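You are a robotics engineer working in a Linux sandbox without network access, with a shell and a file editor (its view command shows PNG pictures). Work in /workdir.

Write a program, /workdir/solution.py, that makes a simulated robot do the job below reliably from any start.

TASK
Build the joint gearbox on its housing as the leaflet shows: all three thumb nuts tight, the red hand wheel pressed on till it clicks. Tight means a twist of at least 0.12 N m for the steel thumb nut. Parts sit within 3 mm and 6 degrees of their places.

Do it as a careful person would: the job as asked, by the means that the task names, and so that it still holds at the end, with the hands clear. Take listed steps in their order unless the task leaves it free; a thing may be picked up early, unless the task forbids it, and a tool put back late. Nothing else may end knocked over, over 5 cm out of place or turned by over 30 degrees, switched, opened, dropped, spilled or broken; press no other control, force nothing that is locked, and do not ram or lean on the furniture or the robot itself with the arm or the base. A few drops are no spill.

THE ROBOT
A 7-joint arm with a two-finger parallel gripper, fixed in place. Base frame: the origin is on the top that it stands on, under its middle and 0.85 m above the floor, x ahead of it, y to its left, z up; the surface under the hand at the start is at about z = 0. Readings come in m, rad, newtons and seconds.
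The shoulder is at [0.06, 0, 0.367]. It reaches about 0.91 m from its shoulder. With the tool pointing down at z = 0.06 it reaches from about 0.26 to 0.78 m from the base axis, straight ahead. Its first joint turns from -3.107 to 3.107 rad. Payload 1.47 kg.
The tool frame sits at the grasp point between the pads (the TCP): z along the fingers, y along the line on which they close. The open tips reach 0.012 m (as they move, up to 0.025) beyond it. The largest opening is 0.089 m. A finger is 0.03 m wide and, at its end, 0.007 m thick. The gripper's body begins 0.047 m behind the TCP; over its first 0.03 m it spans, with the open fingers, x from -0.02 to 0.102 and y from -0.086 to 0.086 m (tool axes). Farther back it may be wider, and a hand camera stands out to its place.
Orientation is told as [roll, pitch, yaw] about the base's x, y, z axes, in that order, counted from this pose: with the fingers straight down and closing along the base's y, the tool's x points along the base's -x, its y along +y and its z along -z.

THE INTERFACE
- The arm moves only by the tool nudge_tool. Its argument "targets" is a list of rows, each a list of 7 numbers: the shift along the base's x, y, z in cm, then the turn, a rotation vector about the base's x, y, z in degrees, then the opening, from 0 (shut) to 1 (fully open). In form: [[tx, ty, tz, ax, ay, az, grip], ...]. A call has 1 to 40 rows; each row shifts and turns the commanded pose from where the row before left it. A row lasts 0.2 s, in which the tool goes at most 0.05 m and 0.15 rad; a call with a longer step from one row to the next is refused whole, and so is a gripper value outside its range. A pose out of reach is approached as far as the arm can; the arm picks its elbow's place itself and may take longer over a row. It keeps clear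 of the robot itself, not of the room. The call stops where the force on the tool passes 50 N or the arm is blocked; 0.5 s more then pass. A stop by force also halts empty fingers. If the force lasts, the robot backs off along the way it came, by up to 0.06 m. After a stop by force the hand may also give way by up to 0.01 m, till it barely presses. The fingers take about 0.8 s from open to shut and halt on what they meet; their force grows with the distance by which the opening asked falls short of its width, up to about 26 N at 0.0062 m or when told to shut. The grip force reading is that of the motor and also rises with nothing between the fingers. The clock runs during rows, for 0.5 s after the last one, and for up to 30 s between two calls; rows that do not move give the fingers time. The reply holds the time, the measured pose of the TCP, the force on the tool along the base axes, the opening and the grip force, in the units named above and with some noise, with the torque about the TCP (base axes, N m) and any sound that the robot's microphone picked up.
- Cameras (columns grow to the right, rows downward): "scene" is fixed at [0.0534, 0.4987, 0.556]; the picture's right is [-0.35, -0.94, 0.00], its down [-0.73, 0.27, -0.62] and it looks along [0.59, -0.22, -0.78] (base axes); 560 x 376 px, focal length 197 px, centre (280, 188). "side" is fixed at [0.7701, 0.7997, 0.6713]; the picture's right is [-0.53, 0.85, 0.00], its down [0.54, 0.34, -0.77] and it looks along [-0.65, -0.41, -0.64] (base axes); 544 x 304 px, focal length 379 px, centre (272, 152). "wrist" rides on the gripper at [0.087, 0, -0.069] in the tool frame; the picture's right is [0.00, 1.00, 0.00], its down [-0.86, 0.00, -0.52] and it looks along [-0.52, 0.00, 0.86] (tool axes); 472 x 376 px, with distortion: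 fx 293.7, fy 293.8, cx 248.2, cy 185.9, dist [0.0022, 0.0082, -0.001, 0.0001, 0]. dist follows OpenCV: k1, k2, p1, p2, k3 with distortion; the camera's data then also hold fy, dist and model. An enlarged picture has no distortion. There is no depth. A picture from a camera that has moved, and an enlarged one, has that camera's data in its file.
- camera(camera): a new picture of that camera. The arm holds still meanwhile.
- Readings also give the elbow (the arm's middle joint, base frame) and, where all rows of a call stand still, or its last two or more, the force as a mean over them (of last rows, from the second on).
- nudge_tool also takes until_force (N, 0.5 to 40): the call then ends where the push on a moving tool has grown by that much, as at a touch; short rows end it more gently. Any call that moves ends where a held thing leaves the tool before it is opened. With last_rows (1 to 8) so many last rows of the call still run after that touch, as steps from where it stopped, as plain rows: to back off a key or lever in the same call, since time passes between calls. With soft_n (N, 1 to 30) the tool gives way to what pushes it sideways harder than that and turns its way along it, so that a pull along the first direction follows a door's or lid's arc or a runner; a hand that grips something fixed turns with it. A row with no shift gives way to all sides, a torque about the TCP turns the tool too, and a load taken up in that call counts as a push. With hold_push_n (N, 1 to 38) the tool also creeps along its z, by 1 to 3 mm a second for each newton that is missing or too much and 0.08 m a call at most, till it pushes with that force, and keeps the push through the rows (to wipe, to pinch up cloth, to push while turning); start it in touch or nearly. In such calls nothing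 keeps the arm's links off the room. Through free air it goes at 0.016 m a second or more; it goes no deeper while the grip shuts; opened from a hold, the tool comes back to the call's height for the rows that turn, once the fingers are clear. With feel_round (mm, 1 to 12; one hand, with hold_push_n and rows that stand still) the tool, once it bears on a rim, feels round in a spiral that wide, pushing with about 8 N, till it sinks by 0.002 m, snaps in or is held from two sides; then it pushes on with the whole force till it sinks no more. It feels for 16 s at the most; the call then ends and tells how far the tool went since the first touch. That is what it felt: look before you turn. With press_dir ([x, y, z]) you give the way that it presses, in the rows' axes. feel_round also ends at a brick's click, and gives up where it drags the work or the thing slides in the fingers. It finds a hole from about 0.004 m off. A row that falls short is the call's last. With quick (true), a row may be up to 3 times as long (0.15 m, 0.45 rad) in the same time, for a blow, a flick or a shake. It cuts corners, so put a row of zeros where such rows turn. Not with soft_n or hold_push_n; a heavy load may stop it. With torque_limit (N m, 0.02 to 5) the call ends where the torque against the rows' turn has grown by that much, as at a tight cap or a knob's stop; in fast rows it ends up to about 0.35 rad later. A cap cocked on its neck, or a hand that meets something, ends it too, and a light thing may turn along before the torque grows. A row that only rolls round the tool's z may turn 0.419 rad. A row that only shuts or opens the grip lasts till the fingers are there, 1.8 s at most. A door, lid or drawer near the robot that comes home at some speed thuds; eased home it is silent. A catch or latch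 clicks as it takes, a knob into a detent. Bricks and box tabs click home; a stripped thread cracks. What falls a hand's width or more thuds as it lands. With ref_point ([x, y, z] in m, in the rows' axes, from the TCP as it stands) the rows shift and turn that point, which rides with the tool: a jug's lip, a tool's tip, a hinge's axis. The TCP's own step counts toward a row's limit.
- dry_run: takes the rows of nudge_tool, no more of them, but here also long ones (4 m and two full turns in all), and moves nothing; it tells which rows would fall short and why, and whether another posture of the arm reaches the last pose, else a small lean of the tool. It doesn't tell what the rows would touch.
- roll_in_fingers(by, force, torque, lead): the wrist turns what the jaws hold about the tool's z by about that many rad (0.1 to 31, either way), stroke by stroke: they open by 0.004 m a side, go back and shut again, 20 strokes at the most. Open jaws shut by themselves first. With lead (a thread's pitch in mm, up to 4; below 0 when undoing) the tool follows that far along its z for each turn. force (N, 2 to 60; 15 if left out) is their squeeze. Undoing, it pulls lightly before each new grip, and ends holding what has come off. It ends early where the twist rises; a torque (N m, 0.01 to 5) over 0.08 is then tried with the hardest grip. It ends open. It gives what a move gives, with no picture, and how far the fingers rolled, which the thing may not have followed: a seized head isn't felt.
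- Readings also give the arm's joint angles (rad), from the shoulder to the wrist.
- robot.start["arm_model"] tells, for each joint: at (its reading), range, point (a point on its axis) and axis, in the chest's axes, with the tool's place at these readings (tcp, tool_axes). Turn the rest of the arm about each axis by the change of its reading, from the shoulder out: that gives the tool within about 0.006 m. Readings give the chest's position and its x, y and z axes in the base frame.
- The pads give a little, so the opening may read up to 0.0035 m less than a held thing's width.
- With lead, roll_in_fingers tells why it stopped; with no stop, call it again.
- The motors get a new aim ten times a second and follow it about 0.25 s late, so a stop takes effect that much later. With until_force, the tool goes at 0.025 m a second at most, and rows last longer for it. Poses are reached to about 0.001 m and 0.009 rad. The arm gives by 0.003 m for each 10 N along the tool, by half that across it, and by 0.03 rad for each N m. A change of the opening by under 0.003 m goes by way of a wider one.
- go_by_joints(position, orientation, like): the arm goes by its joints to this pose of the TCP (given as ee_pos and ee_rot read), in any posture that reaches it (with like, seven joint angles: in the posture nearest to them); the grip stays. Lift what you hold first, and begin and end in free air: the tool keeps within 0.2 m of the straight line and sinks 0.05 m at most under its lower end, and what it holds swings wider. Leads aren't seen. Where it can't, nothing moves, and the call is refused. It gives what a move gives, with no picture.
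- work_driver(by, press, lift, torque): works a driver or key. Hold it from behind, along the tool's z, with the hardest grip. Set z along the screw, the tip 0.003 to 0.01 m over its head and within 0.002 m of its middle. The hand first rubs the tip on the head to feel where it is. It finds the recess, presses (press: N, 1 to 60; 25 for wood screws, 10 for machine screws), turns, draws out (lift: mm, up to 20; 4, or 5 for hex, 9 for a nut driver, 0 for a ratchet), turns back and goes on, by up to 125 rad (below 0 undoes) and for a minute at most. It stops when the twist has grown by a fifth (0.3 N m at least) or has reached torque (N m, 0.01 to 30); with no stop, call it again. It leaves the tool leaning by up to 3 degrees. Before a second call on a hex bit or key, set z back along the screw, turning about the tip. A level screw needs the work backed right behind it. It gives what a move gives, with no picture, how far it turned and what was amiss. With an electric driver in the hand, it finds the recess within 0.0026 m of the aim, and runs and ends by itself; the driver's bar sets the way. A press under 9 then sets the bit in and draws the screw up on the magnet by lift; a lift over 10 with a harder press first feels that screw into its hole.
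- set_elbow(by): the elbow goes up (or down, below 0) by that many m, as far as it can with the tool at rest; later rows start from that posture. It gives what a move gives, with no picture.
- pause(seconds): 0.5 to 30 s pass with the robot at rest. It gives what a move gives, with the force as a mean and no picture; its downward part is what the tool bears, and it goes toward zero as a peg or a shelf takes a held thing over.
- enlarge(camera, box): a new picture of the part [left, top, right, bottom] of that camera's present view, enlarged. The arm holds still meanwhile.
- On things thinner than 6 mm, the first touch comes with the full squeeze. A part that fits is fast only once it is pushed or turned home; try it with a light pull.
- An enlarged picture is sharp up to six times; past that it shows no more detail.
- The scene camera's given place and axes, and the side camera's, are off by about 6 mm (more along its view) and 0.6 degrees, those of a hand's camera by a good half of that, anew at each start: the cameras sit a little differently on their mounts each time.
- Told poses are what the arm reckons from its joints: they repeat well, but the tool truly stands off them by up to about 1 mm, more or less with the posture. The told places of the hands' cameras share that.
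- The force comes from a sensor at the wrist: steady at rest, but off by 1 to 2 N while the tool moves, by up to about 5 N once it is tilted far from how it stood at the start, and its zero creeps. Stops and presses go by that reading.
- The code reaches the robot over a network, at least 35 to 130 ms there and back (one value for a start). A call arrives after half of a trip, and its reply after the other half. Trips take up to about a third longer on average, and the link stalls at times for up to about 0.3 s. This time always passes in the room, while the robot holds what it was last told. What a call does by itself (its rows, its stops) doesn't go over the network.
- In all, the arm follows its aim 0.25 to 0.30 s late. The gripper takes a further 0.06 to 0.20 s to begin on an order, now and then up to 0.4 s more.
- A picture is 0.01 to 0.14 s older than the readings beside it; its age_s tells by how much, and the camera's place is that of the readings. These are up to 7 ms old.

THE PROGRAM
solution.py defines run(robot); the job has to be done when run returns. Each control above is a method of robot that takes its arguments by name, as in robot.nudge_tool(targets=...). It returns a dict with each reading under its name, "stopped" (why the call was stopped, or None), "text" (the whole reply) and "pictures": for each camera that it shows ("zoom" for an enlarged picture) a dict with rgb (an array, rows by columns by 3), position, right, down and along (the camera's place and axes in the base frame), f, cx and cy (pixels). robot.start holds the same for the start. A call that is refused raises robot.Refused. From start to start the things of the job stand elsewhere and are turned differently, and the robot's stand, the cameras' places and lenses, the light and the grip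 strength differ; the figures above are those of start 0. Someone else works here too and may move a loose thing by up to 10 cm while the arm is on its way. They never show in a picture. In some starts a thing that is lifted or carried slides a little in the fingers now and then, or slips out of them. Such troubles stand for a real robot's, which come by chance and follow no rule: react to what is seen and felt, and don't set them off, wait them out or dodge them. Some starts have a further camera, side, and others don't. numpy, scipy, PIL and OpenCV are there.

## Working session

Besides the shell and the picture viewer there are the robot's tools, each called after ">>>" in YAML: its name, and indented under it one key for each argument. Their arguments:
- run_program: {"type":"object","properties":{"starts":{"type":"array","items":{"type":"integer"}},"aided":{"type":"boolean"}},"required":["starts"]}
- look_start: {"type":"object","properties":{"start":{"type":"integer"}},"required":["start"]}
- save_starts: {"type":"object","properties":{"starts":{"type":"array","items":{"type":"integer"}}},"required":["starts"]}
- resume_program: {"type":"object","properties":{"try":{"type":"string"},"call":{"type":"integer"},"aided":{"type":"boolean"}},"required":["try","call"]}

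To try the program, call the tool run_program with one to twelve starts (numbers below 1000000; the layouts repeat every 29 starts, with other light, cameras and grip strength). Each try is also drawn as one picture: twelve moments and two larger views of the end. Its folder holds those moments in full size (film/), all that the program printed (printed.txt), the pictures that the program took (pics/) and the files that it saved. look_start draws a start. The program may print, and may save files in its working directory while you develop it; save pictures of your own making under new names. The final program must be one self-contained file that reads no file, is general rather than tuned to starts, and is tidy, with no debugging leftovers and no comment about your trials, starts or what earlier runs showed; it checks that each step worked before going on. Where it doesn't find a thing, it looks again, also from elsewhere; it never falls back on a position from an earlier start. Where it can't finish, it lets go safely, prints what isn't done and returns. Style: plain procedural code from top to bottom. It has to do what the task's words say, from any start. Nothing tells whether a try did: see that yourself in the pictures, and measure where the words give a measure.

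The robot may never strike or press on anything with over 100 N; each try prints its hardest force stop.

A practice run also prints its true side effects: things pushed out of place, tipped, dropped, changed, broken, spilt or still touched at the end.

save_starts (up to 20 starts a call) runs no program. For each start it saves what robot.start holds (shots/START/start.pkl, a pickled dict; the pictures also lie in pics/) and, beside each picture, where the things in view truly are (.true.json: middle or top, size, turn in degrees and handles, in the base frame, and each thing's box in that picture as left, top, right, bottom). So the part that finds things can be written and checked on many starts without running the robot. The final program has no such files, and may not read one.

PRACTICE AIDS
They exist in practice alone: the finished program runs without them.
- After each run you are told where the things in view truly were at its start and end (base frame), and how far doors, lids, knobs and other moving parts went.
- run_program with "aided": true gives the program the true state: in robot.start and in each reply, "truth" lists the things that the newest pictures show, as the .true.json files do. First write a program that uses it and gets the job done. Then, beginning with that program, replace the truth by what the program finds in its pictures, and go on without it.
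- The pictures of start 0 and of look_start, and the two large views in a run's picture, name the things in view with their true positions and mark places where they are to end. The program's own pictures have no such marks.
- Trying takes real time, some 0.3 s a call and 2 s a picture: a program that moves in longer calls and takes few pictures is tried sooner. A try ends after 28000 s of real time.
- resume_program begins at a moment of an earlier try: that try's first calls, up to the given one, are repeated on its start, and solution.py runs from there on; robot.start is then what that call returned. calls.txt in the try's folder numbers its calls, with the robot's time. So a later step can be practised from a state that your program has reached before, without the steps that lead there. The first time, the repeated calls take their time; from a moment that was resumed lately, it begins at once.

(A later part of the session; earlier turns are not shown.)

```bash
cd /workdir && cat dev/e_room.py dev/g_look.py dev/h_map.py dev/k_survey.py dev/z_dev.py
```

```text
# ---------------------------------------------------------------- room for the arm

def fingertip(width):
    """How far the fingertips reach beyond the TCP at an opening."""
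    return np.sqrt(0.055 ** 2 - (0.035465 - (FULL_OPENING - width) / 2) ** 2) - 0.030039


def hand_boxes(width):
    """Boxes round what the hand camera sees of the hand, in the tool frame."""
    tip, half = fingertip(width) / MM, width / 2 / MM
    boxes = [[(-17, half - 0.5, tip - 20), (17, half + 9, tip + 1)], [(-17, half - 0.5, -60), (17, half + 16, tip - 15)],
             [(-17, 0, -90), (17, half + 45, tip - 38)]]
    return np.sort(np.vstack([boxes, np.array(boxes) * [1, -1, 1]]), axis=1) * MM


def hand_balls(width):
    """The hand as balls (x, y, z, radius) in the tool frame, with a margin on all but the fingers."""
    tip, half = fingertip(width) / MM, width / 2 / MM
    side = [(x, half + out, tip, 0) for x in np.linspace(15, -15, 9) for out in (0, 3.5, 7)]
    side += [(x, half + share * (7 + 0.48 * up), tip - up, 0) for up in (3, 6, 9, 12, 15, 18, 22, 27, 33)
             for x in range(-16, 17, 4 if up in (9, 22) else 8) for share in ((0, 0.35, 0.7, 1) if abs(x) == 16 else (0, 1))]
    side += [(x, half + out, tip - up, 10) for x in (-7, 7) for out, up in ((11, 35), (11, 48), (24, 48), (28, 62))]
    side += [(0, (half + 28) * (1 - share) + 38 * share, (tip - 62) * (1 - share) - 100 * share, 19)
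             for share in (0.15, 0.5, 0.85)]
    side += [(0, y, z, 25) for y in (9, 28) for z in (-67, -85)]
    side += [(x, 20, z, 30) for x in (-14, 14) for z in (-100, -125, -150)]
    side += [(x, 5, z, 18) for x in (60, 80, 96) for z in (-73, -90)]
    middle = [(-38, 0, -96, 26), (60, 0, -115, 26)] + [(0, 0, z, 50) for z in (-185, -215, -245, -275)]
    return np.vstack([side, np.array(side) * [1, -1, 1, 1], middle]) * MM


def distance_outside(*excesses):
    """The signed distance to a solid, from how far a point lies beyond it in each of its directions."""
    return np.sqrt(sum(np.maximum(excess, 0) ** 2 for excess in excesses)) + np.minimum(reduce(np.maximum, excesses), 0)


def gap_to_boxes(boxes, points):
    points = np.ascontiguousarray(points.T)
    return reduce(np.minimum, (distance_outside(*np.maximum(low[:, None] - points, points - high[:, None]))
                               for low, high in boxes))


def gap_to_rounds(rounds, points):
    east, north, up = np.ascontiguousarray(points.T)
    return reduce(np.minimum, (distance_outside(np.sqrt((east - x) ** 2 + (north - y) ** 2) - radius,
                                                np.maximum(bottom - up, up - top))
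                               for x, y, radius, bottom, top in rounds))


def gap_to_map(points):
    cells = (apply(inverse(world["map"]), points) - MAP_CORNER) / MAP_CELL
    return ndimage.map_coordinates(world["free"], np.moveaxis(cells, -1, 0), order=1, mode="nearest")


def gap_to_stand(points):
    return np.minimum(gap_to_boxes(STAND_BOXES, points), gap_to_rounds(STAND_ROUNDS, points))


def solid_of(kind):
    return SHAPES[kind].get("solid", SHAPES[kind]["rounds"])


def gap_to_part(part, points):
    return gap_to_rounds(solid_of(part["kind"]), apply(inverse(part["pose"]), points))


def gap_to_ground(points):
    return np.minimum(points[:, 2], gap_to_boxes(BOARD_BOXES, apply(inverse(world["board"]), points)))


@lru_cache(None)
def rim_points(kind):
    return np.vstack([rim(x, y, radius, z, 16 if radius < 0.02 else 48)[:, :3]
                      for x, y, radius, *ends in SHAPES[kind]["rounds"] for z in ends])


def gaps(balls, without=None):
    """How far balls (x, y, z, radius) are from everything known. Gaps of over 2 cm are not told apart."""
    points, radii = balls.reshape(-1, 4)[:, :3], balls.reshape(-1, 4)[:, 3]
    result = gap_to_map(points)
    near = np.flatnonzero(np.abs(points[:, 1]) - radii < 0.25)
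    result[near] = np.minimum(result[near], gap_to_stand(points[near]))
    result -= np.clip(0.7 * (result - radii), 0, 7 * MM)  # these two are known less well
    near = np.flatnonzero(points[:, 2] - radii < 0.05)
    result[near] = np.minimum(result[near], gap_to_ground(points[near]))
    low = np.flatnonzero(points[:, 2] - radii < 0.14)
    least, most = (np.ascontiguousarray(points[low].T) + sign * (radii[low] + 0.02) for sign in (-1, 1))
    all_least, all_most = least.min(1, initial=9), most.max(1, initial=-9)
    for thing in world["fixed"] + world["parts"]:
        rims = apply(thing["pose"], rim_points(thing["kind"]))
        first, last = rims.min(0), rims.max(0)
        if thing is not without and thing is not arm["held"] and (first < all_most).all() and (last > all_least).all():
            near = low[((first[:, None] < most) & (last[:, None] > least)).all(0)]
            result[near] = np.minimum(result[near], gap_to_part(thing, points[near]))
    return np.minimum(result - radii, 0.02).reshape(balls.shape[:-1])


def carried(balls, tools):
    """Balls given in the tool frame, for each of the tool poses."""
    points = balls[:, :3] @ tools[:, :3, :3].transpose(0, 2, 1) + tools[:, None, :3, 3]
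    return np.concatenate([points, np.broadcast_to(balls[:, 3:], (*points.shape[:2], 1))], -1)


def room_to_map(tools, width):
    """How far the hand is from the mapped things, for each tool pose."""
    balls = carried(hand_balls(width), tools)
    return (gap_to_map(balls[..., :3]) - balls[..., 3]).min(1)


def out_of_sight(part, tools):
    """Whether mapped things hide a part from the hand camera, for each tool pose."""
    eyes, middle = (tools @ arm["mount"])[:, :3, 3], middle_of(part)
    return (gap_to_map(middle + np.arange(12, 110, 5)[:, None, None] * MM * unit(eyes - middle)) < 2 * MM).any(0)


def forearm_room(joints):
    points = forward(joints)[1]
    places = np.linspace(points[:, 3], points[:, 5], 8, axis=1)[:, 2:]
    return gaps(np.concatenate([places, np.full((*places.shape[:2], 1), 0.075)], -1)).min(1)


def room(joints):
    """The smallest gap left round the forearm, the hand and what it holds, for each posture."""
    balls = hand_balls(arm["width"])
    if arm["held"]:
        balls = np.vstack([balls, np.pad(apply(arm["hold"], rim_points(arm["held"]["kind"])), ((0, 0), (0, 1)))])
    return np.minimum(gaps(carried(balls, forward(joints)[0])).min(1), forearm_room(joints))


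# ---------------------------------------------------------------- taking pictures

def hand_view(picture):
    view = as_view(picture, arm["correction"])
    view.update(tool=arm["tool"], width=arm["width"])
    return view


def lens_pixels(points):
    """Where points fall in the hand camera's present picture, and their depths."""
    return project({**arm["lens"], "camera": arm["tool"] @ arm["mount"] @ arm["correction"]}, points)


def enlarged(corner, times):
    """The enlarged view of the part of the hand camera's picture that begins at a corner."""
    size = np.array(arm["lens"]["rgb"].shape[1::-1])
    corner = np.clip(corner, 0, size - size / times)
    box = np.r_[corner, np.minimum(corner + size / times, size)]
    return hand_view(arm["robot"].enlarge(camera="wrist", box=box.tolist())["pictures"]["zoom"])


def close_up(point, span):
    """A view of so many metres round a point."""
    size = np.array(arm["lens"]["rgb"].shape[1::-1])
    pixel, depth = lens_pixels(point)
    times = np.clip(size[1] * depth / (span * arm["lens"]["f"]), 1.02, 6)
    return enlarged(pixel - size / times / 2, times)


def sharp_view(points, times=3):
    """The hand camera's whole view, filled with enlarged pictures where it shows any of the points."""
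    view = hand_view(arm["robot"].camera(camera="wrist")["pictures"]["wrist"])
    size = np.array(view["rgb"].shape[1::-1])
    pixels = lens_pixels(points)[0]
    pixels = pixels[in_picture(view, pixels)]
    sharp = {**view, "rgb": cv2.resize(view["rgb"], None, fx=times, fy=times, interpolation=cv2.INTER_CUBIC),
             "f": view["f"] * times, "centre": (view["centre"] + 0.5) * times - 0.5, "plain": view}
    tile = size / times - 1
    cells, counts = np.unique((pixels - pixels.min(0)) // tile, axis=0, return_counts=True)
    for cell in cells[counts > 0.12 * counts.max()]:
        part = enlarged(pixels.min(0) + cell * tile, times)
        scale = sharp["f"] / part["f"]
        warp = np.column_stack([np.eye(2) * scale, sharp["centre"] - part["centre"] * scale])
        below = cv2.warpAffine(sharp["rgb"], warp, part["rgb"].shape[1::-1], None, cv2.WARP_INVERSE_MAP,
                               cv2.BORDER_REPLICATE)
        exposure = cv2.blur(below + 1.0, (61, 61)) / cv2.blur(part["rgb"] + 1.0, (61, 61))
        cv2.warpAffine(np.minimum(part["rgb"] * exposure, 255).astype(np.uint8), warp, (size * times).tolist(),
                       sharp["rgb"], cv2.INTER_CUBIC, cv2.BORDER_TRANSPARENT)
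    return sharp


def viewpoints(eyes, directions, wrist=None):
    """Takes the hand camera to one eye after the other, looking along the directions, and yields at each."""
    eyes = np.asarray(eyes)
    outward = (eyes - arm["shoulder"]) * [1, 1, 0]
    eyes = eyes - outward + unit(outward) * np.clip(np.linalg.norm(outward, axis=1, keepdims=True), 0.3, 0.68)
    tools = np.array([pose(eye, turn_onto(-Z, direction) @ turn(Z * roll) @ TOOL_DOWN) @ inverse(arm["mount"])
                      for roll in around(24) for eye, direction in zip(eyes, np.broadcast_to(directions, eyes.shape))])
    joints, good = postures(tools)
    good &= (room(joints) > 0.008) & (joints[:, 3] < 2.85)
    cost = 100 * ~good + 4 * tools[:, 2, 2] + 0.1 * np.abs(joints - arm["joints"]).sum(1)
    if wrist is not None:
        cost += 10 * np.abs(joints[:, 6] - wrist)
    roll = cost.reshape(24, -1).sum(1).argmin()
    for k in roll * len(eyes) + np.arange(len(eyes)):
        if good[k] and travel(tools[k], joints[k]):
            stand_still()
            yield


def finger_edges(width):
    """The edges of the fingers that the hand camera sees against the background, in the tool frame."""
    tip, edges = fingertip(width) / MM - 0.15 * (width - 0.02) / 0.07, []
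    for side in (-1, 1):
        pad, back = side * width / 2 / MM, side * (width / 2 / MM + 6.89)
        edges += [line([9, pad, tip - 0.89], [-9, pad, tip - 0.89], 14),
                  line([-14.3, pad, tip - 8], [-14.3, pad, tip - 34], 14),
                  line([16.07, back, tip - 6], [16.07, back, tip - 15], 12),
                  line([14.5, pad + side * 2.8, tip - 0.31], [14.5, pad + side * 5.2, tip - 0.31], 8)]
    return np.vstack(edges) * [MM, MM, MM, 1, 1, 1]


def calibrate_camera():
    """Finds how the hand camera truly sits on its mount, from where it sees the fingers. Tells how well they fit."""
    arm["correction"], views = np.eye(4), []
    for opening in np.array([0.25, 0.6, 1]) * FULL_OPENING:
        set_fingers(opening, rest=4)
        for side in (-1, 1):
            view = close_up(apply(arm["tool"], [0, side * (opening / 2 + 2 * MM), fingertip(opening) - 11 * MM]), 0.05)
            views.append({**view, "camera": arm["mount"]})

    def edges_of(_, view):
        return finger_edges(view["width"])

    tries = [fit(edges_of, pose(shift * MM), views, np.array([2.5, 1.5, 1]) * MM, [5 * MM] * 3 + [0.1 * DEG] * 3)
             for shift in grid([-3, 0, 3], [-3, 0, 3], [-5, 0, 5]).reshape(-1, 3) @ arm["mount"][:3, :3].T]
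    fingers, score = fit(edges_of, max(tries, key=lambda entry: entry[1])[0], views,
                         np.array([1, 0.6, 0.4, 0.3, 0.3]) * MM, [5 * MM] * 3 + [1 * DEG] * 3)
    arm["correction"] = inverse(arm["mount"]) @ inverse(fingers) @ arm["mount"]
    return score


# ---------------------------------------------------------------- mapping the other things

def shows(view, points, border=3):
    """Which points lie in a hand camera's view, and are not behind the fingers, the board or the robot's stand."""
    eye = view["camera"][:3, 3]
    return (in_picture(view, project(view, points)[0], border) & ~behind_boxes(STAND_BOXES, np.eye(4), points, eye)
            & ~behind_boxes(BOARD_BOXES[:1] - 3 * MM * Z, world["board"], points, eye)
            & ~behind_boxes(hand_boxes(view["width"]), view["tool"], points, eye))


def tones_of(view):
    return cv2.GaussianBlur(np.sqrt(view["rgb"].astype(np.float32).mean(2)), (0, 0), 0.6)


def edges_beside_board(view):
    """Every other pixel on a view's edges, where it shows neither the hand nor the board."""
    pixels = np.argwhere(cv2.Canny((16 * tones_of(view)).astype(np.uint8), 25, 50, L2gradient=True))[::2, ::-1]
    pixels = pixels[shows(view, view["camera"][:3, 3] + 0.25 * rays(view, pixels), 5)]
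    return pixels[level_under(on_level(view, pixels, 0.03)) == 0]


def solid_points(view, views, pixels, depths):
    """Where pixels of a view lie in space, by finding the patch round each of them again in two more of the views."""
    def patches(image, places):
        values = sample(image, places.reshape(len(places), -1, 2)).reshape(places.shape[:-1])
        return unit(values - values.mean(-1, keepdims=True))

    if not len(pixels) or len(views) < 3:
        return np.zeros((0, 3))
    offsets = grid(np.arange(-2, 3), np.arange(-2, 3)).reshape(-1, 2) * 1.7
    wanted = patches(tones_of(view), pixels[:, None] + offsets)
    points = view["camera"][:3, 3] + rays(view, pixels)[:, None] * depths[..., None]
    likeness = np.zeros((len(views) - 1, *points.shape[:2]))
    for other, found in zip([other for other in views if other is not view], likeness):
        image, places = tones_of(other), project(other, points)[0].astype(np.float32)
        turned = (offsets @ (view["camera"][:3, :2].T @ other["camera"][:3, :2])).astype(np.float32)
        inside = in_picture(other, places, 4)
        for first in range(0, inside.any(1).sum(), 200):
            rows = np.flatnonzero(inside.any(1))[first:first + 200]
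            found[rows] = np.einsum("pdk,pk->pd", patches(image, places[rows, :, None] + turned), wanted[rows])
        found *= inside
    likeness = np.sort(likeness, 0)[-2]
    best = likeness.argmax(1)
    rival = np.where(np.abs(np.arange(depths.shape[-1]) - best[:, None]) > 3, likeness, 0).max(1)
    sure = (likeness.max(1) > 0.85) & (1 - likeness.max(1) < 0.5 * (1 - rival))
    return points[sure, best[sure]]


def agreed(clouds, tolerance):
    """The points on which three of the clouds agree."""
    points = np.vstack([np.zeros((0, 3)), *clouds])
    votes = sum((cKDTree(cloud).query(points)[0] < tolerance for cloud in clouds), np.zeros(len(points)))
    return points[votes >= 3]


def crowded(points, radius, count):
    return points[cKDTree(points).query_ball_point(points, radius, return_length=True) >= count]


def rough_cloud(triples):
    """Solid points of everything that threes of plain views show."""
    clouds = [solid_points(view, views, edges_beside_board(view), 1 / np.arange(1.4, 6, 0.024))
              for views in triples for view in views]
    return crowded(agreed(clouds, 4 * MM), 15 * MM, 15)


def fine_cloud(views, parts):
    """Solid points round some parts, from sharp views, which also show low and thin things."""
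    middles, clouds = cKDTree(np.reshape([middle_of(part)[:2] for part in parts], (-1, 2))), []
    for view in views:
        pixels = edges_beside_board(view)
        pixels = pixels[middles.query(on_level(view, pixels, 0.03)[:, :2])[0] < 0.055]
        depths = (np.arange(-4, 90) * MM - view["camera"][2, 3]) / rays(view, pixels)[:, 2:]
        clouds.append(solid_points(view, views, pixels, depths))
    return agreed(clouds, 2 * MM)


def other_things(points, above, margin):
    """Of some solid points, those over a height that belong neither to the robot nor to the board and the parts."""
    points = points[(points[:, 2] > above) & (gap_to_stand(points) > 0.02)]
    points = points[gap_to_boxes(BOARD_BOXES[:1], apply(inverse(world["board"]), points) * [1, 1, 0]) > 12 * MM]
    for part in world["parts"]:
        points = points[gap_to_part(part, points) > np.where(points[:, 2] < 0.04, margin, 4 * MM)]
    return points


def build_map():
    """Works out how far each cell round the board is from the other things, which count as solid down to the table."""
    world["rough"] = other_things(world["rough"], 18 * MM, 8 * MM)
    world["fine"] = crowded(other_things(world["fine"], 7 * MM, 4 * MM), 4 * MM, 5)
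    points = crowded(world["rough"], 0.02, 20)
    for _ in range(2):
        points = np.array([points[group].mean(0) for group in cKDTree(points).query_ball_point(points, 8 * MM)])
        points = points.reshape(-1, 3)
    points = np.vstack([points, world["fine"], world["felt"]])
    cells = (apply(inverse(world["board"]), points) - MAP_CORNER) / MAP_CELL
    cells = cells[np.unique(cells.round(), axis=0, return_index=True)[1]]
    ends = cells[cKDTree(cells).query_pairs(0.05 / MAP_CELL, output_type="ndarray")[::3]]
    halves = np.round(np.vstack([cells, *np.linspace(ends[:, 0], ends[:, 1], 6)[1:-1]]) * [2, 2, 1]).astype(int)
    tops = np.full(2 * np.array(MAP_CELLS[:2]), -1)
    halves = halves[((halves[:, :2] >= 0) & (halves[:, :2] < tops.shape)).all(1)]
    np.maximum.at(tops, tuple(halves[:, :2].T), halves[:, 2])
    for contour in cv2.findContours((tops >= 0).astype(np.uint8), cv2.RETR_EXTERNAL, cv2.CHAIN_APPROX_NONE)[0]:
        centre, radius = cv2.minEnclosingCircle(contour)  # of a tall, slim thing only a piece of the outline may show
        covered = np.linalg.norm(grid(*map(np.arange, tops.shape)) - centre[::-1], axis=-1) < radius + 4
        if radius * MAP_CELL / 2 < 0.06 < tops[tuple(contour[:, 0].T[::-1])].max() * MAP_CELL:
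            tops[covered] = tops[covered].max()
    outside, inside = (np.stack([cv2.distanceTransform(((tops < level) == side).astype(np.uint8), cv2.DIST_L2, 5)
                                 for level in range(MAP_CELLS[2])])[:, ::2, ::2].clip(0, 200) / 2 for side in (1, 0))
    free = outside - (inside - 0.5).clip(0)
    for up in range(1, 28):
        free[up:] = np.minimum(free[up:], np.sqrt(outside[:-up] ** 2 + up ** 2))
    world["map"], world["free"] = world["board"], np.moveaxis(free, 0, 2) * MAP_CELL - MM


# ---------------------------------------------------------------- looking round

def true_up_camera():
    """Trims the camera's tilt till the housing shows in the same place however the wrist is rolled."""
    middle, rates, places = apply(world["board"], Z * FLOOR_TOP), [], []
    housing, tips = shifted(world["board"], Z * FLOOR_TOP), pose(Z * 0.01)
    for wrist in (2.2, 0.2, -1.8):
        for _ in viewpoints([middle * [1, 1, 0] + Z * EYE_HEIGHT], -Z, wrist):
            view = close_up(middle, 0.19)
            housing, score = max((fit(edges_for("housing"), housing @ spun(quarter), [view],
                                      np.array([14, 10, 6, 3, 2, 1, 0.7]) * MM, [0.02, 0.02, 1e-6, 1e-6, 1e-6, 0.1])
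                                  for quarter in around(4)), key=lambda entry: entry[1])
            log("true up %.2f" % score, housing[:3, 3] * 1e3)  # DEV
            if score > 0.5:
                ray = housing[:3, 3] - apply(arm["tool"], tips[:3, 3])
                moves = np.cross(view["camera"][:3, :2].T, ray)
                rates.append(np.hstack([np.eye(2), -(moves - ray * moves[:, 2:] / ray[2])[:, :2].T]))
                places.append(housing[:2, 3])
    if len(rates) == 3:
        tilt = np.linalg.lstsq(np.vstack(rates), np.concatenate(places), rcond=None)[0][2:]
        log("tilt", tilt / DEG, "left", (np.vstack(rates) @ np.linalg.lstsq(np.vstack(rates), np.concatenate(places), rcond=None)[0] - np.concatenate(places)) * 1e3)  # DEV
        trim = tips @ pose(axes=turn(arm["mount"][:3, :2] @ tilt)) @ inverse(tips)
        arm["correction"] = inverse(arm["mount"]) @ trim @ arm["mount"] @ arm["correction"]


def survey():
    """Finds the board, the housing, the parts and the things round them. Tells whether the board was found."""
    robot = arm["robot"]
    board = max((spot_board(as_view(robot.camera(camera=name)["pictures"][name]))
                 for name in robot.start["pictures"] if name != "wrist"), key=lambda entry: entry[0])[1]
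    if board[:3, 0] @ board[:3, 3] < 0:
        board = board @ spun(np.pi)
    world.update(board=board, map=board, fixed=[], parts=[],
                 free=np.broadcast_to(np.arange(MAP_CELLS[2]) * MAP_CELL - UNSEEN_HEIGHT, (1, 1, MAP_CELLS[2])))
    glide(shifted(arm["tool"], Z * max(0, UNSEEN_HEIGHT + 0.08 - arm["tool"][2, 3])))
    if abs(arm["joints"][2]) > 0.5:
        raise_elbow()
    for _ in viewpoints(apply(board, [(0, y, EYE_HEIGHT) for y in (0.2, 0.1, -0.1)]), -Z, 1.8):
        score = calibrate_camera()
        log("calib %.2f" % score, arm["correction"][:3, 3] * 1e3, rotvec_of(arm["correction"][:3, :3]) / DEG)  # DEV
        if score > 0.85:
            break
    true_up_camera()
    places = apply(board, grid(np.arange(-0.22, 0.22, 3 * MM), np.arange(-0.4, 0.4, 3 * MM), np.arange(5, 51, 5) * MM))
    eyes = [(0.07 * (-1) ** k, y, EYE_HEIGHT) for k, y in enumerate([-0.26, -0.26, -0.14, -0.05, 0.05, 0.14, 0.28, 0.28])]
    views = [sharp_view(places[::6, ::6, 3].reshape(-1, 3)) for _ in viewpoints(apply(board, eyes), -Z)]
    triples = [[view["plain"] for view in views[first:first + 3]] for first in (1, 3, 5)]
    for target in np.array([(-0.25, 0.25, 0.08), (0.05, 0.45, 0.08), (0.3, 0.15, 0.08), (0.3, -0.15, 0.08), (0.05, -0.45, 0.08)]):
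        eye = target * [0.1, 0.45, 0] + [0.1 * (target[1] < 0), 0, EYE_HEIGHT + 0.02]
        eyes = eye + 0.06 * radial(around(3)) @ turn_onto(-Z, target - eye).T
        triples.append([hand_view(arm["robot"].camera(camera="wrist")["pictures"]["wrist"])
                        for _ in viewpoints(apply(board, eyes), board[:3, :3] @ unit(target - eye))])
    pickle.dump(dict(board=board, mount=arm["mount"], corr=arm["correction"], sharp=[pack(v) for v in views], out=[[pack(v) for v in t] for t in triples[3:]]), open("survey.pkl", "wb"))  # DEV
    if len(views) < 4 or fit_board(views) < 0.45:
        return False
    world.update(rough=rough_cloud(triples), felt=np.zeros((0, 3)))
    spot_parts(views, places, COUNTS)
    world["fine"] = fine_cloud(views, loose())
    build_map()
    np.savez("cloud.npz", rough=world["rough"], fine=world["fine"])  # DEV
    log("found", [(p["kind"], round(float(p["score"]), 2), (middle_of(p) * 1e3).round().astype(int).tolist(), int(angle_between(p["pose"][:3, 2], Z) / DEG)) for p in world["parts"]])  # DEV
    for part in world["parts"]:
        part["pose"] = grounded(part["kind"], part["pose"])
    return True


def grounded(kind, frame):
    """A part's pose, set onto the table or the board if it is all but there."""
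    lowest = apply(frame, rim_points(kind))[:, 2].min()
    drop = min(np.array([0, *BOARD_BOXES[:, 1, 2]]) - lowest, key=abs)
    return shifted(frame, Z * drop) if abs(drop) < 4 * MM else frame


def look_for(kind, place, radius):
    """Looks from several sides for the parts that are missing or have moved round a place. Tells if one is of a kind."""
    place = place * [1, 1, 0]
    steps = np.arange(-radius, radius, 3 * MM)
    places = grid(steps, steps, np.arange(5, 86, 5) * MM) + place
    above = np.clip(apply(inverse(world["board"]), place), [-0.2, -0.3, 0], [0.08, 0.3, 0]) + Z * (0.27 + radius)
    eyes = apply(world["board"], above + 0.085 * radial(around(4) + np.pi / 4))
    views = [sharp_view(places[::4, ::4, 3].reshape(-1, 3))
             for _ in viewpoints(eyes, unit(place - apply(world["board"], above)))]
    if len(views) < 2:
        return False
    gone = [part for part in loose() if np.abs(middle_of(part) - place)[:2].max() < radius and is_gone(part, views)]
    world["parts"] = [part for part in world["parts"] if not any(part is other for other in gone)]
    log("  GONE" if gone else "  still", [p["kind"] for p in gone], world.pop("ratings", 0))  # DEV
    known = len(world["parts"])
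    spot_parts(views, places, {other: COUNTS[other] - len(built(other) + loose(other)) for other in (kind, *COUNTS)})
    world["fine"] = np.vstack([world["fine"], fine_cloud(views, world["parts"][known:])])
    build_map()
    for part in world["parts"][known:]:
        part["pose"] = grounded(part["kind"], part["pose"])
    log("LOOKED for", kind, place, radius, len(views), [(p["kind"][0], round(float(p["score"]), 2), (middle_of(p) * 1e3).round(), int(angle_between(p["pose"][:3, 2], Z) / DEG)) for p in world["parts"][known:]])  # DEV
    pickle.dump((kind, place, radius, [pack(v) for v in views]), open("look%04d.pkl" % arm["robot"].n, "wb"))  # DEV
    return any(part["kind"] == kind for part in world["parts"][known:])


def search(kind):
    """Looks over the whole board and round it for missing parts of a kind. Tells whether any was found."""
    places = [(0, 0.25), (0, 0), (0, -0.25), (-0.25, 0.2), (0.25, 0.15), (0.25, -0.2), (0.05, -0.5), (-0.3, -0.1)]
    return any(look_for(kind, apply(world["board"], [x, y, 0]), 0.17) for x, y in places)


def find_again(part, radius=0.13):
    """Replaces a part that is not as it was thought to be by what can be found of it."""
    world["parts"] = [other for other in world["parts"] if other is not part]
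    if look_for(part["kind"], middle_of(part), radius):
        loose(part["kind"])[-1].update(detours=part.get("detours", 0), misses=part.get("misses", 0))


import os, sys  # DEV
T0 = time.time()  # DEV
def log(*a):  # DEV
    np.set_printoptions(suppress=True, precision=2, linewidth=250)  # DEV
    with open('log.txt', 'a') as f: print('%d|%d' % (getattr(arm['robot'], 'n', 0), time.time() - T0), *a, file=f)  # DEV
def extra(r):  # DEV
    known = ('clock', 'ee_pos', 'ee_rot', 'ft_force', 'torque:', 'grip_width', 'grip_force', 'joint angles', 'elbow', 'chest', 'mean force')  # DEV
    return ' / '.join(l for l in r['text'].splitlines() if l.strip() and not l.startswith(known))[:420]  # DEV
def pack(v):  # DEV
    v = {k: x for k, x in v.items() if k != 'tones'}  # DEV
    v['rgb'] = cv2.imencode('.png', v['rgb'])[1]  # DEV
    if 'plain' in v: v['plain'] = pack(v['plain'])  # DEV
    return v  # DEV
def snap(tag, v, items):  # DEV
    im = cv2.resize(np.ascontiguousarray(v['rgb'][..., ::-1]), None, fx=1.5, fy=1.5, interpolation=cv2.INTER_CUBIC)  # DEV
    for (e, f), col in zip(items, [(0, 255, 0), (255, 0, 255), (255, 255, 0)] * 9):  # DEV
        for p in (edge_pixels(v, f, e(f, v))[1] + .5) * 1.5 - .5: cv2.circle(im, (int(p[0] * 8), int(p[1] * 8)), 6, col, -1, cv2.LINE_AA, 3)  # DEV
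    name = 's%04d_%s' % (getattr(arm['robot'], 'n', 0), tag)  # DEV
    cv2.imwrite(name + '.jpg', im)  # DEV
    with open('snaps.pkl', 'ab') as f: pickle.dump((name, pack(v), [f for _, f in items]), f)  # DEV
def keep_state(tag):  # DEV
    with open('states.pkl', 'ab') as f: pickle.dump((getattr(arm['robot'], 'n', 0), tag, {k: v for k, v in world.items() if k not in ('free', 'rough', 'fine', 'tried')}, {k: v for k, v in arm.items() if k not in ('robot', 'lens')}), f)  # DEV
class Counting:  # DEV
    def __init__(s, r): s.r, s.n, s.start, s.Refused = r, 0, r.start, r.Refused  # DEV
    def __getattr__(s, k):  # DEV
        s.n += 1  # DEV
        return getattr(s.r, k)  # DEV
_work_on = work_on  # DEV
def work_on(kind):  # DEV
    import traceback  # DEV
    try: _work_on(kind)  # DEV
    except Exception:  # DEV
        log('EXCEPTION', traceback.format_exc()[-1500:])  # DEV
        if os.environ.get('STRICT'): raise  # DEV
        if holding(): set_down(arm['held'], upright_tilts(arm['held']['kind']))  # DEV
```

```bash
cd /workdir && cat dev/i_find.py; cat build.sh fk.sh lg.sh dev/ed.py dev/t_gap.py dev/t_odd.py
```

```text
# ---------------------------------------------------------------- finding the parts

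def height_of(kind):
    return SHAPES[kind]["rounds"][:, 4].max()


def radius_of(kind):
    return SHAPES[kind]["rounds"][:, 2].max()


def middle_of(part):
    return apply(part["pose"], Z * height_of(part["kind"]) / 2)


def edges_for(kind, covers=()):
    """The function that tells which edges of a kind of thing show in a view, past the parts that may cover it."""
    def edges_of(frame, view):
        eye = view["camera"][:3, 3]
        edges = outline(SHAPES[kind], apply(inverse(frame), eye))
        for part in covers:
            local = inverse(part["pose"])
            edges = edges[~behind_rounds(solid_of(part["kind"]), apply(local @ frame, edges[:, :3]), apply(local, eye))]
        return edges[shows(view, apply(frame, edges[:, :3]))]
    return edges_of


def cut_out(view, kind, place):
    """The piece of a view round a part, at half a millimetre a pixel, with the pixels that have the part's colour."""
    pixel, depth = project(view, place)
    scale = depth / (0.5 * MM * view["f"])
    half = int((2.4 * radius_of(kind) + height_of(kind) + 0.02) / MM)
    rgb = cv2.GaussianBlur(view["rgb"], (0, 0), 0.4 / scale) if scale < 0.7 else view["rgb"]
    rgb = cv2.warpAffine(rgb, np.column_stack([np.eye(2) * scale, half - pixel * scale]), (2 * half, 2 * half), None,
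                         cv2.INTER_CUBIC, cv2.BORDER_REPLICATE)
    piece = {"rgb": rgb, "centre": (view["centre"] - pixel) * scale + half, "f": view["f"] * scale,
             "camera": view["camera"], "tool": view["tool"], "width": view["width"]}
    piece["match"] = cv2.morphologyEx(colour_match(piece, kind, 0.5 * MM), cv2.MORPH_CLOSE, np.ones((5, 5)))
    pixels = grid(np.arange(2 * half), np.arange(2 * half))[..., ::-1]
    piece["hidden"] = (level_under(on_level(piece, pixels, BOARD_TOP)) > place[2]) * (1 - piece["match"])
    return piece


def colour_match(view, kind, pixel):
    """For each pixel, of so many metres, how much it looks like a kind of part (0 to 1)."""
    colours = cv2.GaussianBlur(log_colours(view["rgb"]), (0, 0), 0.6)
    red, yellow = np.moveaxis(-np.diff(colours - world["wood"]) + WOOD_TINT, 2, 0).astype(np.float32)
    light = colours.mean(2)
    if kind in ("shaft", "wheel"):
        terms = [(red - yellow - 0.25) / 0.2, (red - 0.3) / 0.15]
    elif kind == "disc":
        terms = [(-0.2 - red - yellow) / 0.3]
    elif kind == "flange":
        terms = [(yellow - 2 * np.abs(red) - 0.2) / 0.3]
    elif kind == "roller":
        terms = [(yellow - 0.4) / 0.2, (0.7 - red) / 0.2]
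    elif kind == "ring":
        terms = [(0.35 - np.abs(red) - np.abs(yellow)) / 0.15, (light - 4.2) / 0.4]
    elif kind == "nut":
        size = int(0.03 / pixel) | 1
        lit = cv2.morphologyEx(light, cv2.MORPH_CLOSE, np.ones((size, size), np.uint8))
        dark = cv2.erode(cv2.blur(light, (size // 3, size // 3)), np.ones((size, size), np.uint8))
        terms = [(lit - light - 0.3) / 0.3, ((lit - light) / np.maximum(lit - dark, 0.1) - 0.5) / 0.15,
                 (0.75 - np.abs(red) - np.abs(yellow)) / 0.2]
    else:
        terms = [np.sqrt(np.abs(cv2.cornerMinEigenVal(light, 11))) / 0.1,
                 (0.65 - cv2.dilate(np.abs(red) + np.abs(yellow), np.ones((3, 3)))) / 0.2]
    return np.clip(np.min(terms, 0), 0, 1).astype(np.float32)


def likely_places(kind, views, places, seen):
    """The places of a grid where all views show a blob of a part's colour and size, the likeliest first."""
    votes = np.zeros(seen.shape[1:])
    for view, visible in zip(views, seen):
        pixel = view["camera"][2, 3] / view["f"]
        match, spread = colour_match(view, kind, pixel), max(0.6 * radius_of(kind), 0.21 * height_of(kind)) / pixel
        away = np.linalg.norm(grid(*[np.arange(-int(3 * spread), int(3 * spread) + 1)] * 2), axis=-1) / spread
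        blob = np.abs(away - 1.35) < 0.3 if kind == "ring" else np.exp(-away ** 2 / 2)
        blobs = cv2.filter2D(match, -1, blob / blob.sum() - (away < 3) / (away < 3).sum())
        votes += visible * sample(blobs, project(view, places.reshape(len(places), -1, 3))[0]).reshape(votes.shape)
    votes *= (seen.sum(0) >= 2) / (seen.sum(0) + 0.5)
    peaks = (votes == ndimage.maximum_filter(votes, (5, 5, 9))) & (votes > 0.04)
    return places[peaks][np.argsort(-votes[peaks])]


def edge_field(view):
    """The directions of a view's edges, as vectors of twice their angle, smeared over a few pixels."""
    down, right = np.gradient(np.sqrt(cv2.GaussianBlur(view["rgb"].astype(np.float32), (0, 0), 0.8) + 4), axis=(0, 1))
    field = np.stack([(right ** 2 - down ** 2).sum(2), (2 * right * down).sum(2)], -1)
    return cv2.GaussianBlur(field / ((right ** 2 + down ** 2).sum(2, keepdims=True) + 0.15), (0, 0), 1.8)


def silhouette(view, kind, frame):
    mask = np.zeros(view["rgb"].shape[:2], np.float32)
    for x, y, radius, *ends in SHAPES[kind]["rounds"]:
        rims = np.vstack([radius * radial(around(20)) + [x, y, z] for z in ends])
        cv2.fillConvexPoly(mask, cv2.convexHull((16 * project(view, apply(frame, rims))[0]).astype(np.int32)), 1, shift=4)
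    return mask


def colour_overlap(kind, frame, views):
    """How well a part's silhouettes and the patches of its colour cover each other (0 to 1)."""
    shares = []
    for view in views:
        mask = silhouette(view, kind, frame) * (1 - view["hidden"])
        near = view["match"] * cv2.dilate(mask, np.ones((15, 15)))
        shares.append((near * mask).sum() / (np.maximum(near, mask).sum() + 1))
    return float(np.mean(shares))


def seal_shows(frame, views):
    """How much of a bearing's seal shows darker than the races on both sides of it (0 to 1)."""
    shares, weights = [], []
    for view in views:
        eye = apply(inverse(frame), view["camera"][:3, 3])
        rings = np.array([radius * radial(around(24)) + Z * 12 * (eye[2] > 0) for radius in (11.1, 13.2, 15.2)]) * MM
        inner, seal, outer = sample(log_colours(view["rgb"]).mean(2), project(view, apply(frame, rings))[0])
        shares.append(np.clip((np.minimum(inner, outer) - seal) / 0.15, 0, 1).mean())
        weights.append(unit(eye)[2] ** 2)
    return np.dot(shares, weights) / (np.sum(weights) + 0.03)


def rough_poses(kind, place, views, turns):
    """For each turn of a part, the pose near a place that suits the views best; the best of them first."""
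    steps = np.arange(-6.5, 6.6, 1.3) * MM if kind in ("roller", "nut") else np.arange(-12, 12.1, 1.5) * MM
    sight = np.mean([unit(view["camera"][:3, 3] - place) for view in views], 0)
    fields, edges_of, rims, ranked = [edge_field(view) for view in views], edges_for(kind), rim_points(kind), []
    for axes in turns:
        frame = pose(place, axes) @ pose(-Z * height_of(kind) / 2)
        lowest = apply(frame, rims)[:, 2].min()
        shifts = grid(steps, steps, np.array([0, BOARD_TOP, max(lowest, 0)]) - lowest).reshape(-1, 3)
        shifts = shifts @ [X, Y, sight / sight[2]]
        edges, colour, count = np.zeros(len(shifts)), np.zeros(len(shifts)), 1
        for view, field in zip(views, fields):
            _, pixels, normals, _ = edge_pixels(view, frame, edges_of(frame, view))
            moved = project(view, place + shifts)[0] - project(view, place)[0]
            if len(pixels):
                doubled = np.column_stack([normals[:, 0] ** 2 - normals[:, 1] ** 2, 2 * normals.prod(1)])
                edges += (sample(field, pixels + moved[:, None]) * doubled).sum(2).clip(0).sum(1)
                count += len(pixels)
            if kind not in GREY:
                mask = silhouette(view, kind, frame)
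                shared = cv2.matchTemplate(np.pad(view["match"] + 0.4 * view["hidden"], 40), mask, cv2.TM_CCORR)
                colour += 2 * sample(shared, moved[None] + 40)[0] / (mask.sum() + view["match"].sum() + 1)
        scores = edges / count + colour / len(views)
        ranked.append((scores.max(), shifted(frame, shifts[scores.argmax()])))
    return [frame for _, frame in sorted(ranked, key=lambda entry: -entry[0])]


def best_spin(kind, frame, views, slack):
    """Fits a part at several turns about its axis and keeps the best."""
    spins = np.arange(8) * REPEATS[kind] / 8 if kind in REPEATS else [0]
    return max((fit(edges_for(kind), frame @ spun(spin), views, np.array([2.5, 1.5, 1, 0.7]) * MM, slack,
                    frame[:3, :3], Z * height_of(kind) / 2) for spin in spins), key=lambda entry: entry[1])


def level_under(point):
    return BOARD_TOP * (np.abs(apply(inverse(world["board"]), point)[..., :2]) < BOARD_HALF).all(-1)


def flipped(kind, frame):
    """A part's pose with the faces of its widest round swapped."""
    return frame @ pose(Z * SHAPES[kind]["rounds"][-1, 3:].sum(), turn(X * np.pi))


def right_way_round(kind, frame, views):
    """A pose or the flipped one, by the face on which the wheel's bore or a nut's collar shows."""
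    def evidence(frame):
        count = sum(len(edges_for(kind)(frame, view)) for view in views)
        return (fit(edges_for(kind), frame, views, [0.7 * MM], [1e-6] * 6)[1] - 0.4) * count

    other = flipped(kind, frame)
    if "robot" in arm and evidence(other) > evidence(frame) - 5: log("  BORE", kind, "%.1f" % (evidence(frame) - evidence(other)))  # DEV
    return other if evidence(other) > evidence(frame) + 3 else frame


def cut_outs(views, kind, place):
    return [cut_out(view, kind, place) for view in views if shows(view, place[None], 20)[0]][:6]


def rating(kind, frame, views, score):
    """How well a part fits some cut-outs, by the score of its edges and by its colour."""
    if kind == "ring":
        return score
    return (score + (seal_shows(frame, views) if kind == "bearing" else colour_overlap(kind, frame, views))) / 2


def is_gone(part, views):
    """Whether the views show that a part is no longer where it was."""
    kind = part["kind"]
    views = [view for view in cut_outs(views, kind, middle_of(part)) if not out_of_sight(part, view["tool"][None])[0]]
    if len(views) < 2:
        return False
    frame, score = fit(edges_for(kind), part["pose"], views, np.array([2, 1, 1]) * MM, [MM] * 3 + [1e-5] * 3)
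    if "robot" in arm: world.setdefault("ratings", []).append((kind, round(rating(kind, frame, views, score), 2)))  # DEV
    return rating(kind, frame, views, score) < 0.38


def identify(kind, place, views):
    """The pose of a part near a place and how well it fits; a part that all but stands level is taken to do so."""
    views = cut_outs(views, kind, place)
    if len(views) < 2:
        return np.eye(4), 0.0

    def afloat(frame):
        rims = apply(frame, rim_points(kind))
        return abs(min(gap_to_ground(rims).min(),
                       *(gap_to_part(other, rims).min() for other in world["fixed"] + world["parts"])))

    def rated(frame, score):
        return frame, rating(kind, frame, views, score) - 25 * max(0, afloat(frame) - 2.5 * MM)

    half, loose = Z * height_of(kind) / 2, [0.01] * 3 + [0.5] * 3
    spins = turn(np.outer(around(4 if kind == "shaft" else 1), Z))
    frame, score = rated(*best_spin(kind, rough_poses(kind, place, views, spins)[0], views, LEVEL))
    if score < 0.78 and (score > 0.15 or kind == "shaft") or kind in FLAT:
        most = 30 if kind in FLAT else 90 if kind in TWO_FACED else 180
        roughs = []
        for tilt in np.arange(15, most + 1, 15) * DEG:
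            turns = [turn(side * tilt) @ spin for side in radial(around(1 + int(22 * np.sin(tilt)))) for spin in spins]
            roughs += rough_poses(kind, place, views, turns)[:2]
        fits = [rated(*fit(edges_for(kind), rough, views, np.array([2.5, 2, 1.5, 1]) * MM, loose, pivot=half))
                for rough in roughs]
        leaning, rival = rated(*best_spin(kind, max(fits, key=lambda entry: entry[1])[0], views, loose))
        if rival > score + 0.02 and angle_between(leaning[:3, 2], Z) > (3 if kind in FLAT else 8) * DEG:
            frame, score = leaning, rival
    if kind in TWO_FACED and frame[2, 2] < 0:
        frame = flipped(kind, frame)
    return right_way_round(kind, frame, views) if kind in ("wheel", "nut") and score > 0.4 else frame, score


def spot_parts(views, places, wanted):
    """Adds to the known parts those that the views show among a grid of places, up to the wanted counts."""
    plain = [view["plain"] for view in views]
    seen = np.array([shows(view, places[:, :, 3].reshape(-1, 3)).reshape(*places.shape[:2], 1) for view in plain])
    beside = np.abs(apply(inverse(world["board"]), places)[..., :2]).max(-1) > FLOOR_RADIUS
    seen = seen & (places[..., 2] > np.where(beside, level_under(places), FLOOR_TOP - 5 * MM if world["parts"] else 1))
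    for kind, count in wanted.items():
        found = []
        spots = likely_places(kind, plain, places, seen) if count else np.zeros((0, 3))
        tall = other_things(world["rough"], max(2 * radius_of(kind), height_of(kind)) + 12 * MM, 8 * MM)
        spots = spots[cKDTree(tall[:, :2]).query(spots[:, :2])[0] > 6 * MM]
        for part in world["parts"]:
            spots = spots[gap_to_part(part, spots) > 3 * MM]
        for place in spots[:count + (14 if kind in TWO_FACED else 1 if kind in FLAT else 5)]:
            frame, score = identify(kind, place, views)
            score -= 0.12 * sum(distance(frame, doubt) < 0.01 for doubt in world["doubts"])
            found.append({"kind": kind, "pose": frame, "score": score, "built": False})
            found[-1].update(place=place, rank=len(found))  # DEV
            if sum(part["score"] > 0.72 for part in found) >= count:
                break
        world.setdefault("tried", []).extend(found)  # DEV
        for part in sorted(found, key=lambda entry: -entry["score"]):
            apart = all(gap_to_part(other, middle_of(part)[None])[0] > 3 * MM for other in world["parts"])
            if count and apart and part["score"] > 0.4:
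                world["parts"].append(part)
                count -= 1


def fit_board(views):
    """Sets the exact poses of the board and of the housing, whose x points to the stud on the plate's axis."""
    corners = np.column_stack([np.array([(1, 1), (-1, 1), (-1, -1), (1, -1)]) * BOARD_HALF, [BOARD_TOP] * 4])
    sides = np.vstack([line(a, b, 60) for a, b in zip(corners, np.roll(corners, 1, 0))])
    board = fit(lambda frame, view: sides[shows(view, apply(frame, sides[:, :3]))], world["board"],
                [view["plain"] for view in views], np.array([25, 18, 12, 8, 5, 3, 2]) * MM,
                [0.03, 0.03, 1e-6, 1e-6, 1e-6, 0.1])[0]
    wood = apply(board, grid(np.linspace(-0.11, 0.11, 20), np.linspace(-0.3, 0.3, 50), [BOARD_TOP]).reshape(-1, 3))
    wood = np.vstack([log_colours(sample(view["rgb"], project(view, wood[None])[0]))[0, shows(view, wood)]
                      for view in views])
    world["wood"] = np.median(wood - wood.mean(1, keepdims=True), 0)
    middle = apply(board, Z * FLOOR_TOP)
    views = [cut_out(view, "housing", middle) for view in views if shows(view, middle[None], 40)[0]]
    fits = [fit(edges_for("housing"), board @ pose(Z * FLOOR_TOP) @ spun(quarter), views,
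                np.array([4, 2, 1, 1]) * MM, [5 * MM, 5 * MM, 1e-6, 1e-6, 1e-6, 1e-3]) for quarter in around(4)]
    best = int(np.argmax([score for _, score in fits]))
    world["board"], world["housing"] = board @ spun(around(4)[best]), fits[best][0]
    world["fixed"] = [{"kind": "housing", "pose": world["housing"]}, {"kind": "pegs", "pose": world["board"]}]
    return fits[best][1]
#!/bin/bash
# concatenates the pieces; "./build.sh final" strips the DEV lines
cd /workdir/dev && cat a_head.py a_sizes.py b_core.py c_pics.py d_fit.py e_room.py f_move.py g_look.py h_map.py i_find.py j_plan.py k_survey.py l_hand.py > ../solution.py
if [ "$1" = final ]; then sed -i '/# DEV$/d' ../solution.py; else cat z_dev.py "$@" >> ../solution.py; fi
python3 -m py_compile ../solution.py
#!/bin/bash
export OMP_NUM_THREADS=1 OPENBLAS_NUM_THREADS=1
printf '%s\n' "$@" | xargs -P2 -I{} sh -c 'timeout 280 python3 /workdir/dev/t_fake.py {} > /tmp/fk{}.out 2>&1'
for n in "$@"; do tail -4 /tmp/fk$n.out | grep -v "is built"; grep -E "\|[0-9]+ +[A-Z]{2}|tight|no goal|rows|swing" /tmp/w$n/log.txt | grep -vE "HEARD|tilt 0  lean [0-9]+ slant [0-9]+ cost [01]\." | sed -E 's/\.[0-9]+( |\])/\1/g; s/ +/ /g' | cut -c1-200; done
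#!/bin/bash
sed -E "s/joints allow a turn about the tool's z of: \[[^]]*\]( \/ )?//; s/the force on the tool changed by as much as was asked; the commanded pose now lies on the row's line, as far along as the tool got/TOUCH/; s/ +/ /g; s/'//g" "$@"
def sub(f,a,b,n=1):
    s=open('/workdir/dev/'+f.removesuffix('.py')+'.py').read(); assert a in s,(f,a); open('/workdir/dev/'+f.removesuffix('.py')+'.py','w').write(s.replace(a,b) if n==0 else s.replace(a,b,n))
def between(f,a,b,new):
    s=open('/workdir/dev/'+f.removesuffix('.py')+'.py').read(); i=s.index(a); j=s.index(b,i) if b else len(s); open('/workdir/dev/'+f.removesuffix('.py')+'.py','w').write(s[:i]+new+s[j:])
"""plans for the parts in the far gap, with their clearance to a hand-made model of the wall and the hose"""
exec(open('/workdir/dev/env.py').read())
HOSE=np.vstack([np.linspace(a,b,40) for a,b in zip(*(lambda p:(p[:-1],p[1:]))(np.array([(10,352,58),(10,344,50),(10,340.5,42),(10.5,340,30),(12,342,21),(9,347,19),(20,349,20),(200,349,20)])))])*MM
def truegap(tool,w,push=None):
    T=np.array([shifted(tool,s*push) for s in np.linspace(1,0,60) if push is not None]+[shifted(tool,s*HOVER*(way_up(tool) if push is None else Z)) for s in np.linspace(0,2,70)]); b=carried(hand_balls(w),inverse(world['board'])@T).reshape(-1,4)
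    return (cKDTree(HOSE).query(b[:,:3])[0]-b[:,3]-1.6*MM).reshape(len(T),-1).min(1),T
for run in sys.argv[1:]:
    t=time.time(); state(run,0,True); B=inverse(world['board']); print(run,'map %.1f'%(time.time()-t)); S.log=lambda *a:0
    arm['joints']=postures([pose([.27,.5,.2],TOOL_DOWN)])[0][0]
    for p in loose('roller')+loose('nut'):
        L=apply(B,middle_of(p))*1e3
        if L[1]>312 and L[0]>-45:
          allp=world['parts']; world['parts']=[q for q in allp if q is p or q['kind'] not in('roller','nut')]
          for k in range(7):
            t=time.time(); p['misses']=k; w=plan_next(p['kind'])[1]
            print('  ',p['kind'],L.round(),'t%.0f'%(angle_between(p['pose'][:3,2],Z)/DEG),end=' ')
            if not w: print('NONE %.0fs'%(time.time()-t)); break
            op=w.get('opening',0); g,T=truegap(w['tool'],op,w.get('push')); l=B@w['tool']; f=apply(l,hand_balls(op)[:,:3])
            print('PUSH %s'%(B[:3,:3]@w['push']*1e3).round() if 'push' in w else 'tilts %s play %.1f'%(w['tilts'] and round(w['tilts'][1]/DEG),(op-w['width'])*1e3),'low',(f[f[:,2].argmin()]*1e3).round(),'z',l[:3,2].round(2),'x',l[:3,0].round(1),'cost %.1f true %.1f  %.0fs'%(w['cost'],g.min()*1e3,time.time()-t))
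            if g.min()>0: break
            arm['tool']=T[np.flatnonzero(g<0)[-1]]; arm['width']=op; world['failed ways'].append(w['tool']); note_touch()
          world['parts']=allp
"""prints the moves of a run that were not plain"""
import sys,re
for run in sys.argv[1:]:
    L=open(f'/workdir/runs/{run}/log.txt').read().splitlines(); blocks=[[]]
    for l in L:
        if re.match(r'\d+\|\d+ (SHAFT|BEARING|DISC|ROLLER|RING|NUT|FLANGE|WHEEL|PUSH)',l): blocks.append([])
        blocks[-1].append(l)
    print('==',run,L[-1].split()[0],len(blocks)-1,'moves')
    for b in blocks:
        if not b: continue
        out=[];odd=False;n=0
        for l in b:
            t=l.split(); k=t[1] if len(t)>1 else ''
            num=lambda i:[float(x) for x in re.findall(r'\[(.*?)\]',l)[i].split()]
            if l is b[0] and b is not blocks[0]:
                out.append('%s %s(%s) %s'%(t[0].split('|')[0],k,','.join('%d'%x for x in num(0)),re.sub(r'\s+',' ',l.split(']')[1]).replace('tilt ','t').replace('lean ','l').replace('slant ','s').replace('cost ','c').strip())); odd|=k=='PUSH'
            elif k=='close': out.append('close%s'%t[3][1:]); odd|=float(t[3])<0.7
            elif k=='grip': e=num(1); out.append('g%s'%t[2]+('(%.0f,%.0f,%.0f)'%tuple(e) if abs(e[2])>1.5 else '')); odd|=abs(e[2])>1.5
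            elif k=='hold':
                d,r=num(0),num(1); big=float(t[3])<0.75 or max(map(abs,d))>1.5 or max(map(abs,r))>3; odd|=big
                out.append('h%s'%t[3][1:]+('(%s|%s)'%(','.join('%.0f'%x for x in d),','.join('%.0f'%x for x in r)) if big else ''))
            elif k=='sight':
                if float(t[2])<0.62: out.append('sight'+t[2][1:]); odd=True
            elif k=='over': out.append('o%s'%t[2]); n+=1; odd|=n>1
            elif k=='legs': out.append('legs%s:%s'%(t[2],t[3])); odd|=float(t[2])<3
            elif k=='felt': out.append('FELT%s'%t[2])
            elif k=='seat': d=num(0); out.append('seat%s:%.1f'%(t[3][1:],d[2])+(' m'+t[-1] if float(t[-1])>0 else '')); odd|=float(t[3])<0.72 or float(t[-1])>=1 or (abs(d[2])>1.5 and t[2]!='nut')
            elif k=='true' and b is not blocks[0]: out.append('tu'+t[3])
            elif k=='stroke':
                tw=num(0)
                if len(tw)>1: out.append('s%s:%s'%(t[2],','.join('%d'%round(100*x) for x in tw))); odd|=not (4<=int(t[2])<=7 and sum(tw[-3:])>0.42)
            elif k in('LOOKED','SLIPPED','NO','EXCEPTION','tight','no','refused','GONE','TOUCHED'): out.append(re.sub(r'\s+',' ',re.sub(r'array|[(),]|\.(?=[ ,\]])','',l.split(' ',1)[1]))[:110 if k!='LOOKED' else 150]); odd=True
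            elif k=='HEARD': out.append(t[-1].strip("']")); odd|='snap' not in l
            elif k=='send' and ('reach' in l or 'left the' in l or 'blocked' in l or 'limit' in l.split('}')[-1]): out.append('<'+l.split(' w ')[1][5:70]+'>'); odd=True
        if odd: print(' ',' '.join(out))
```

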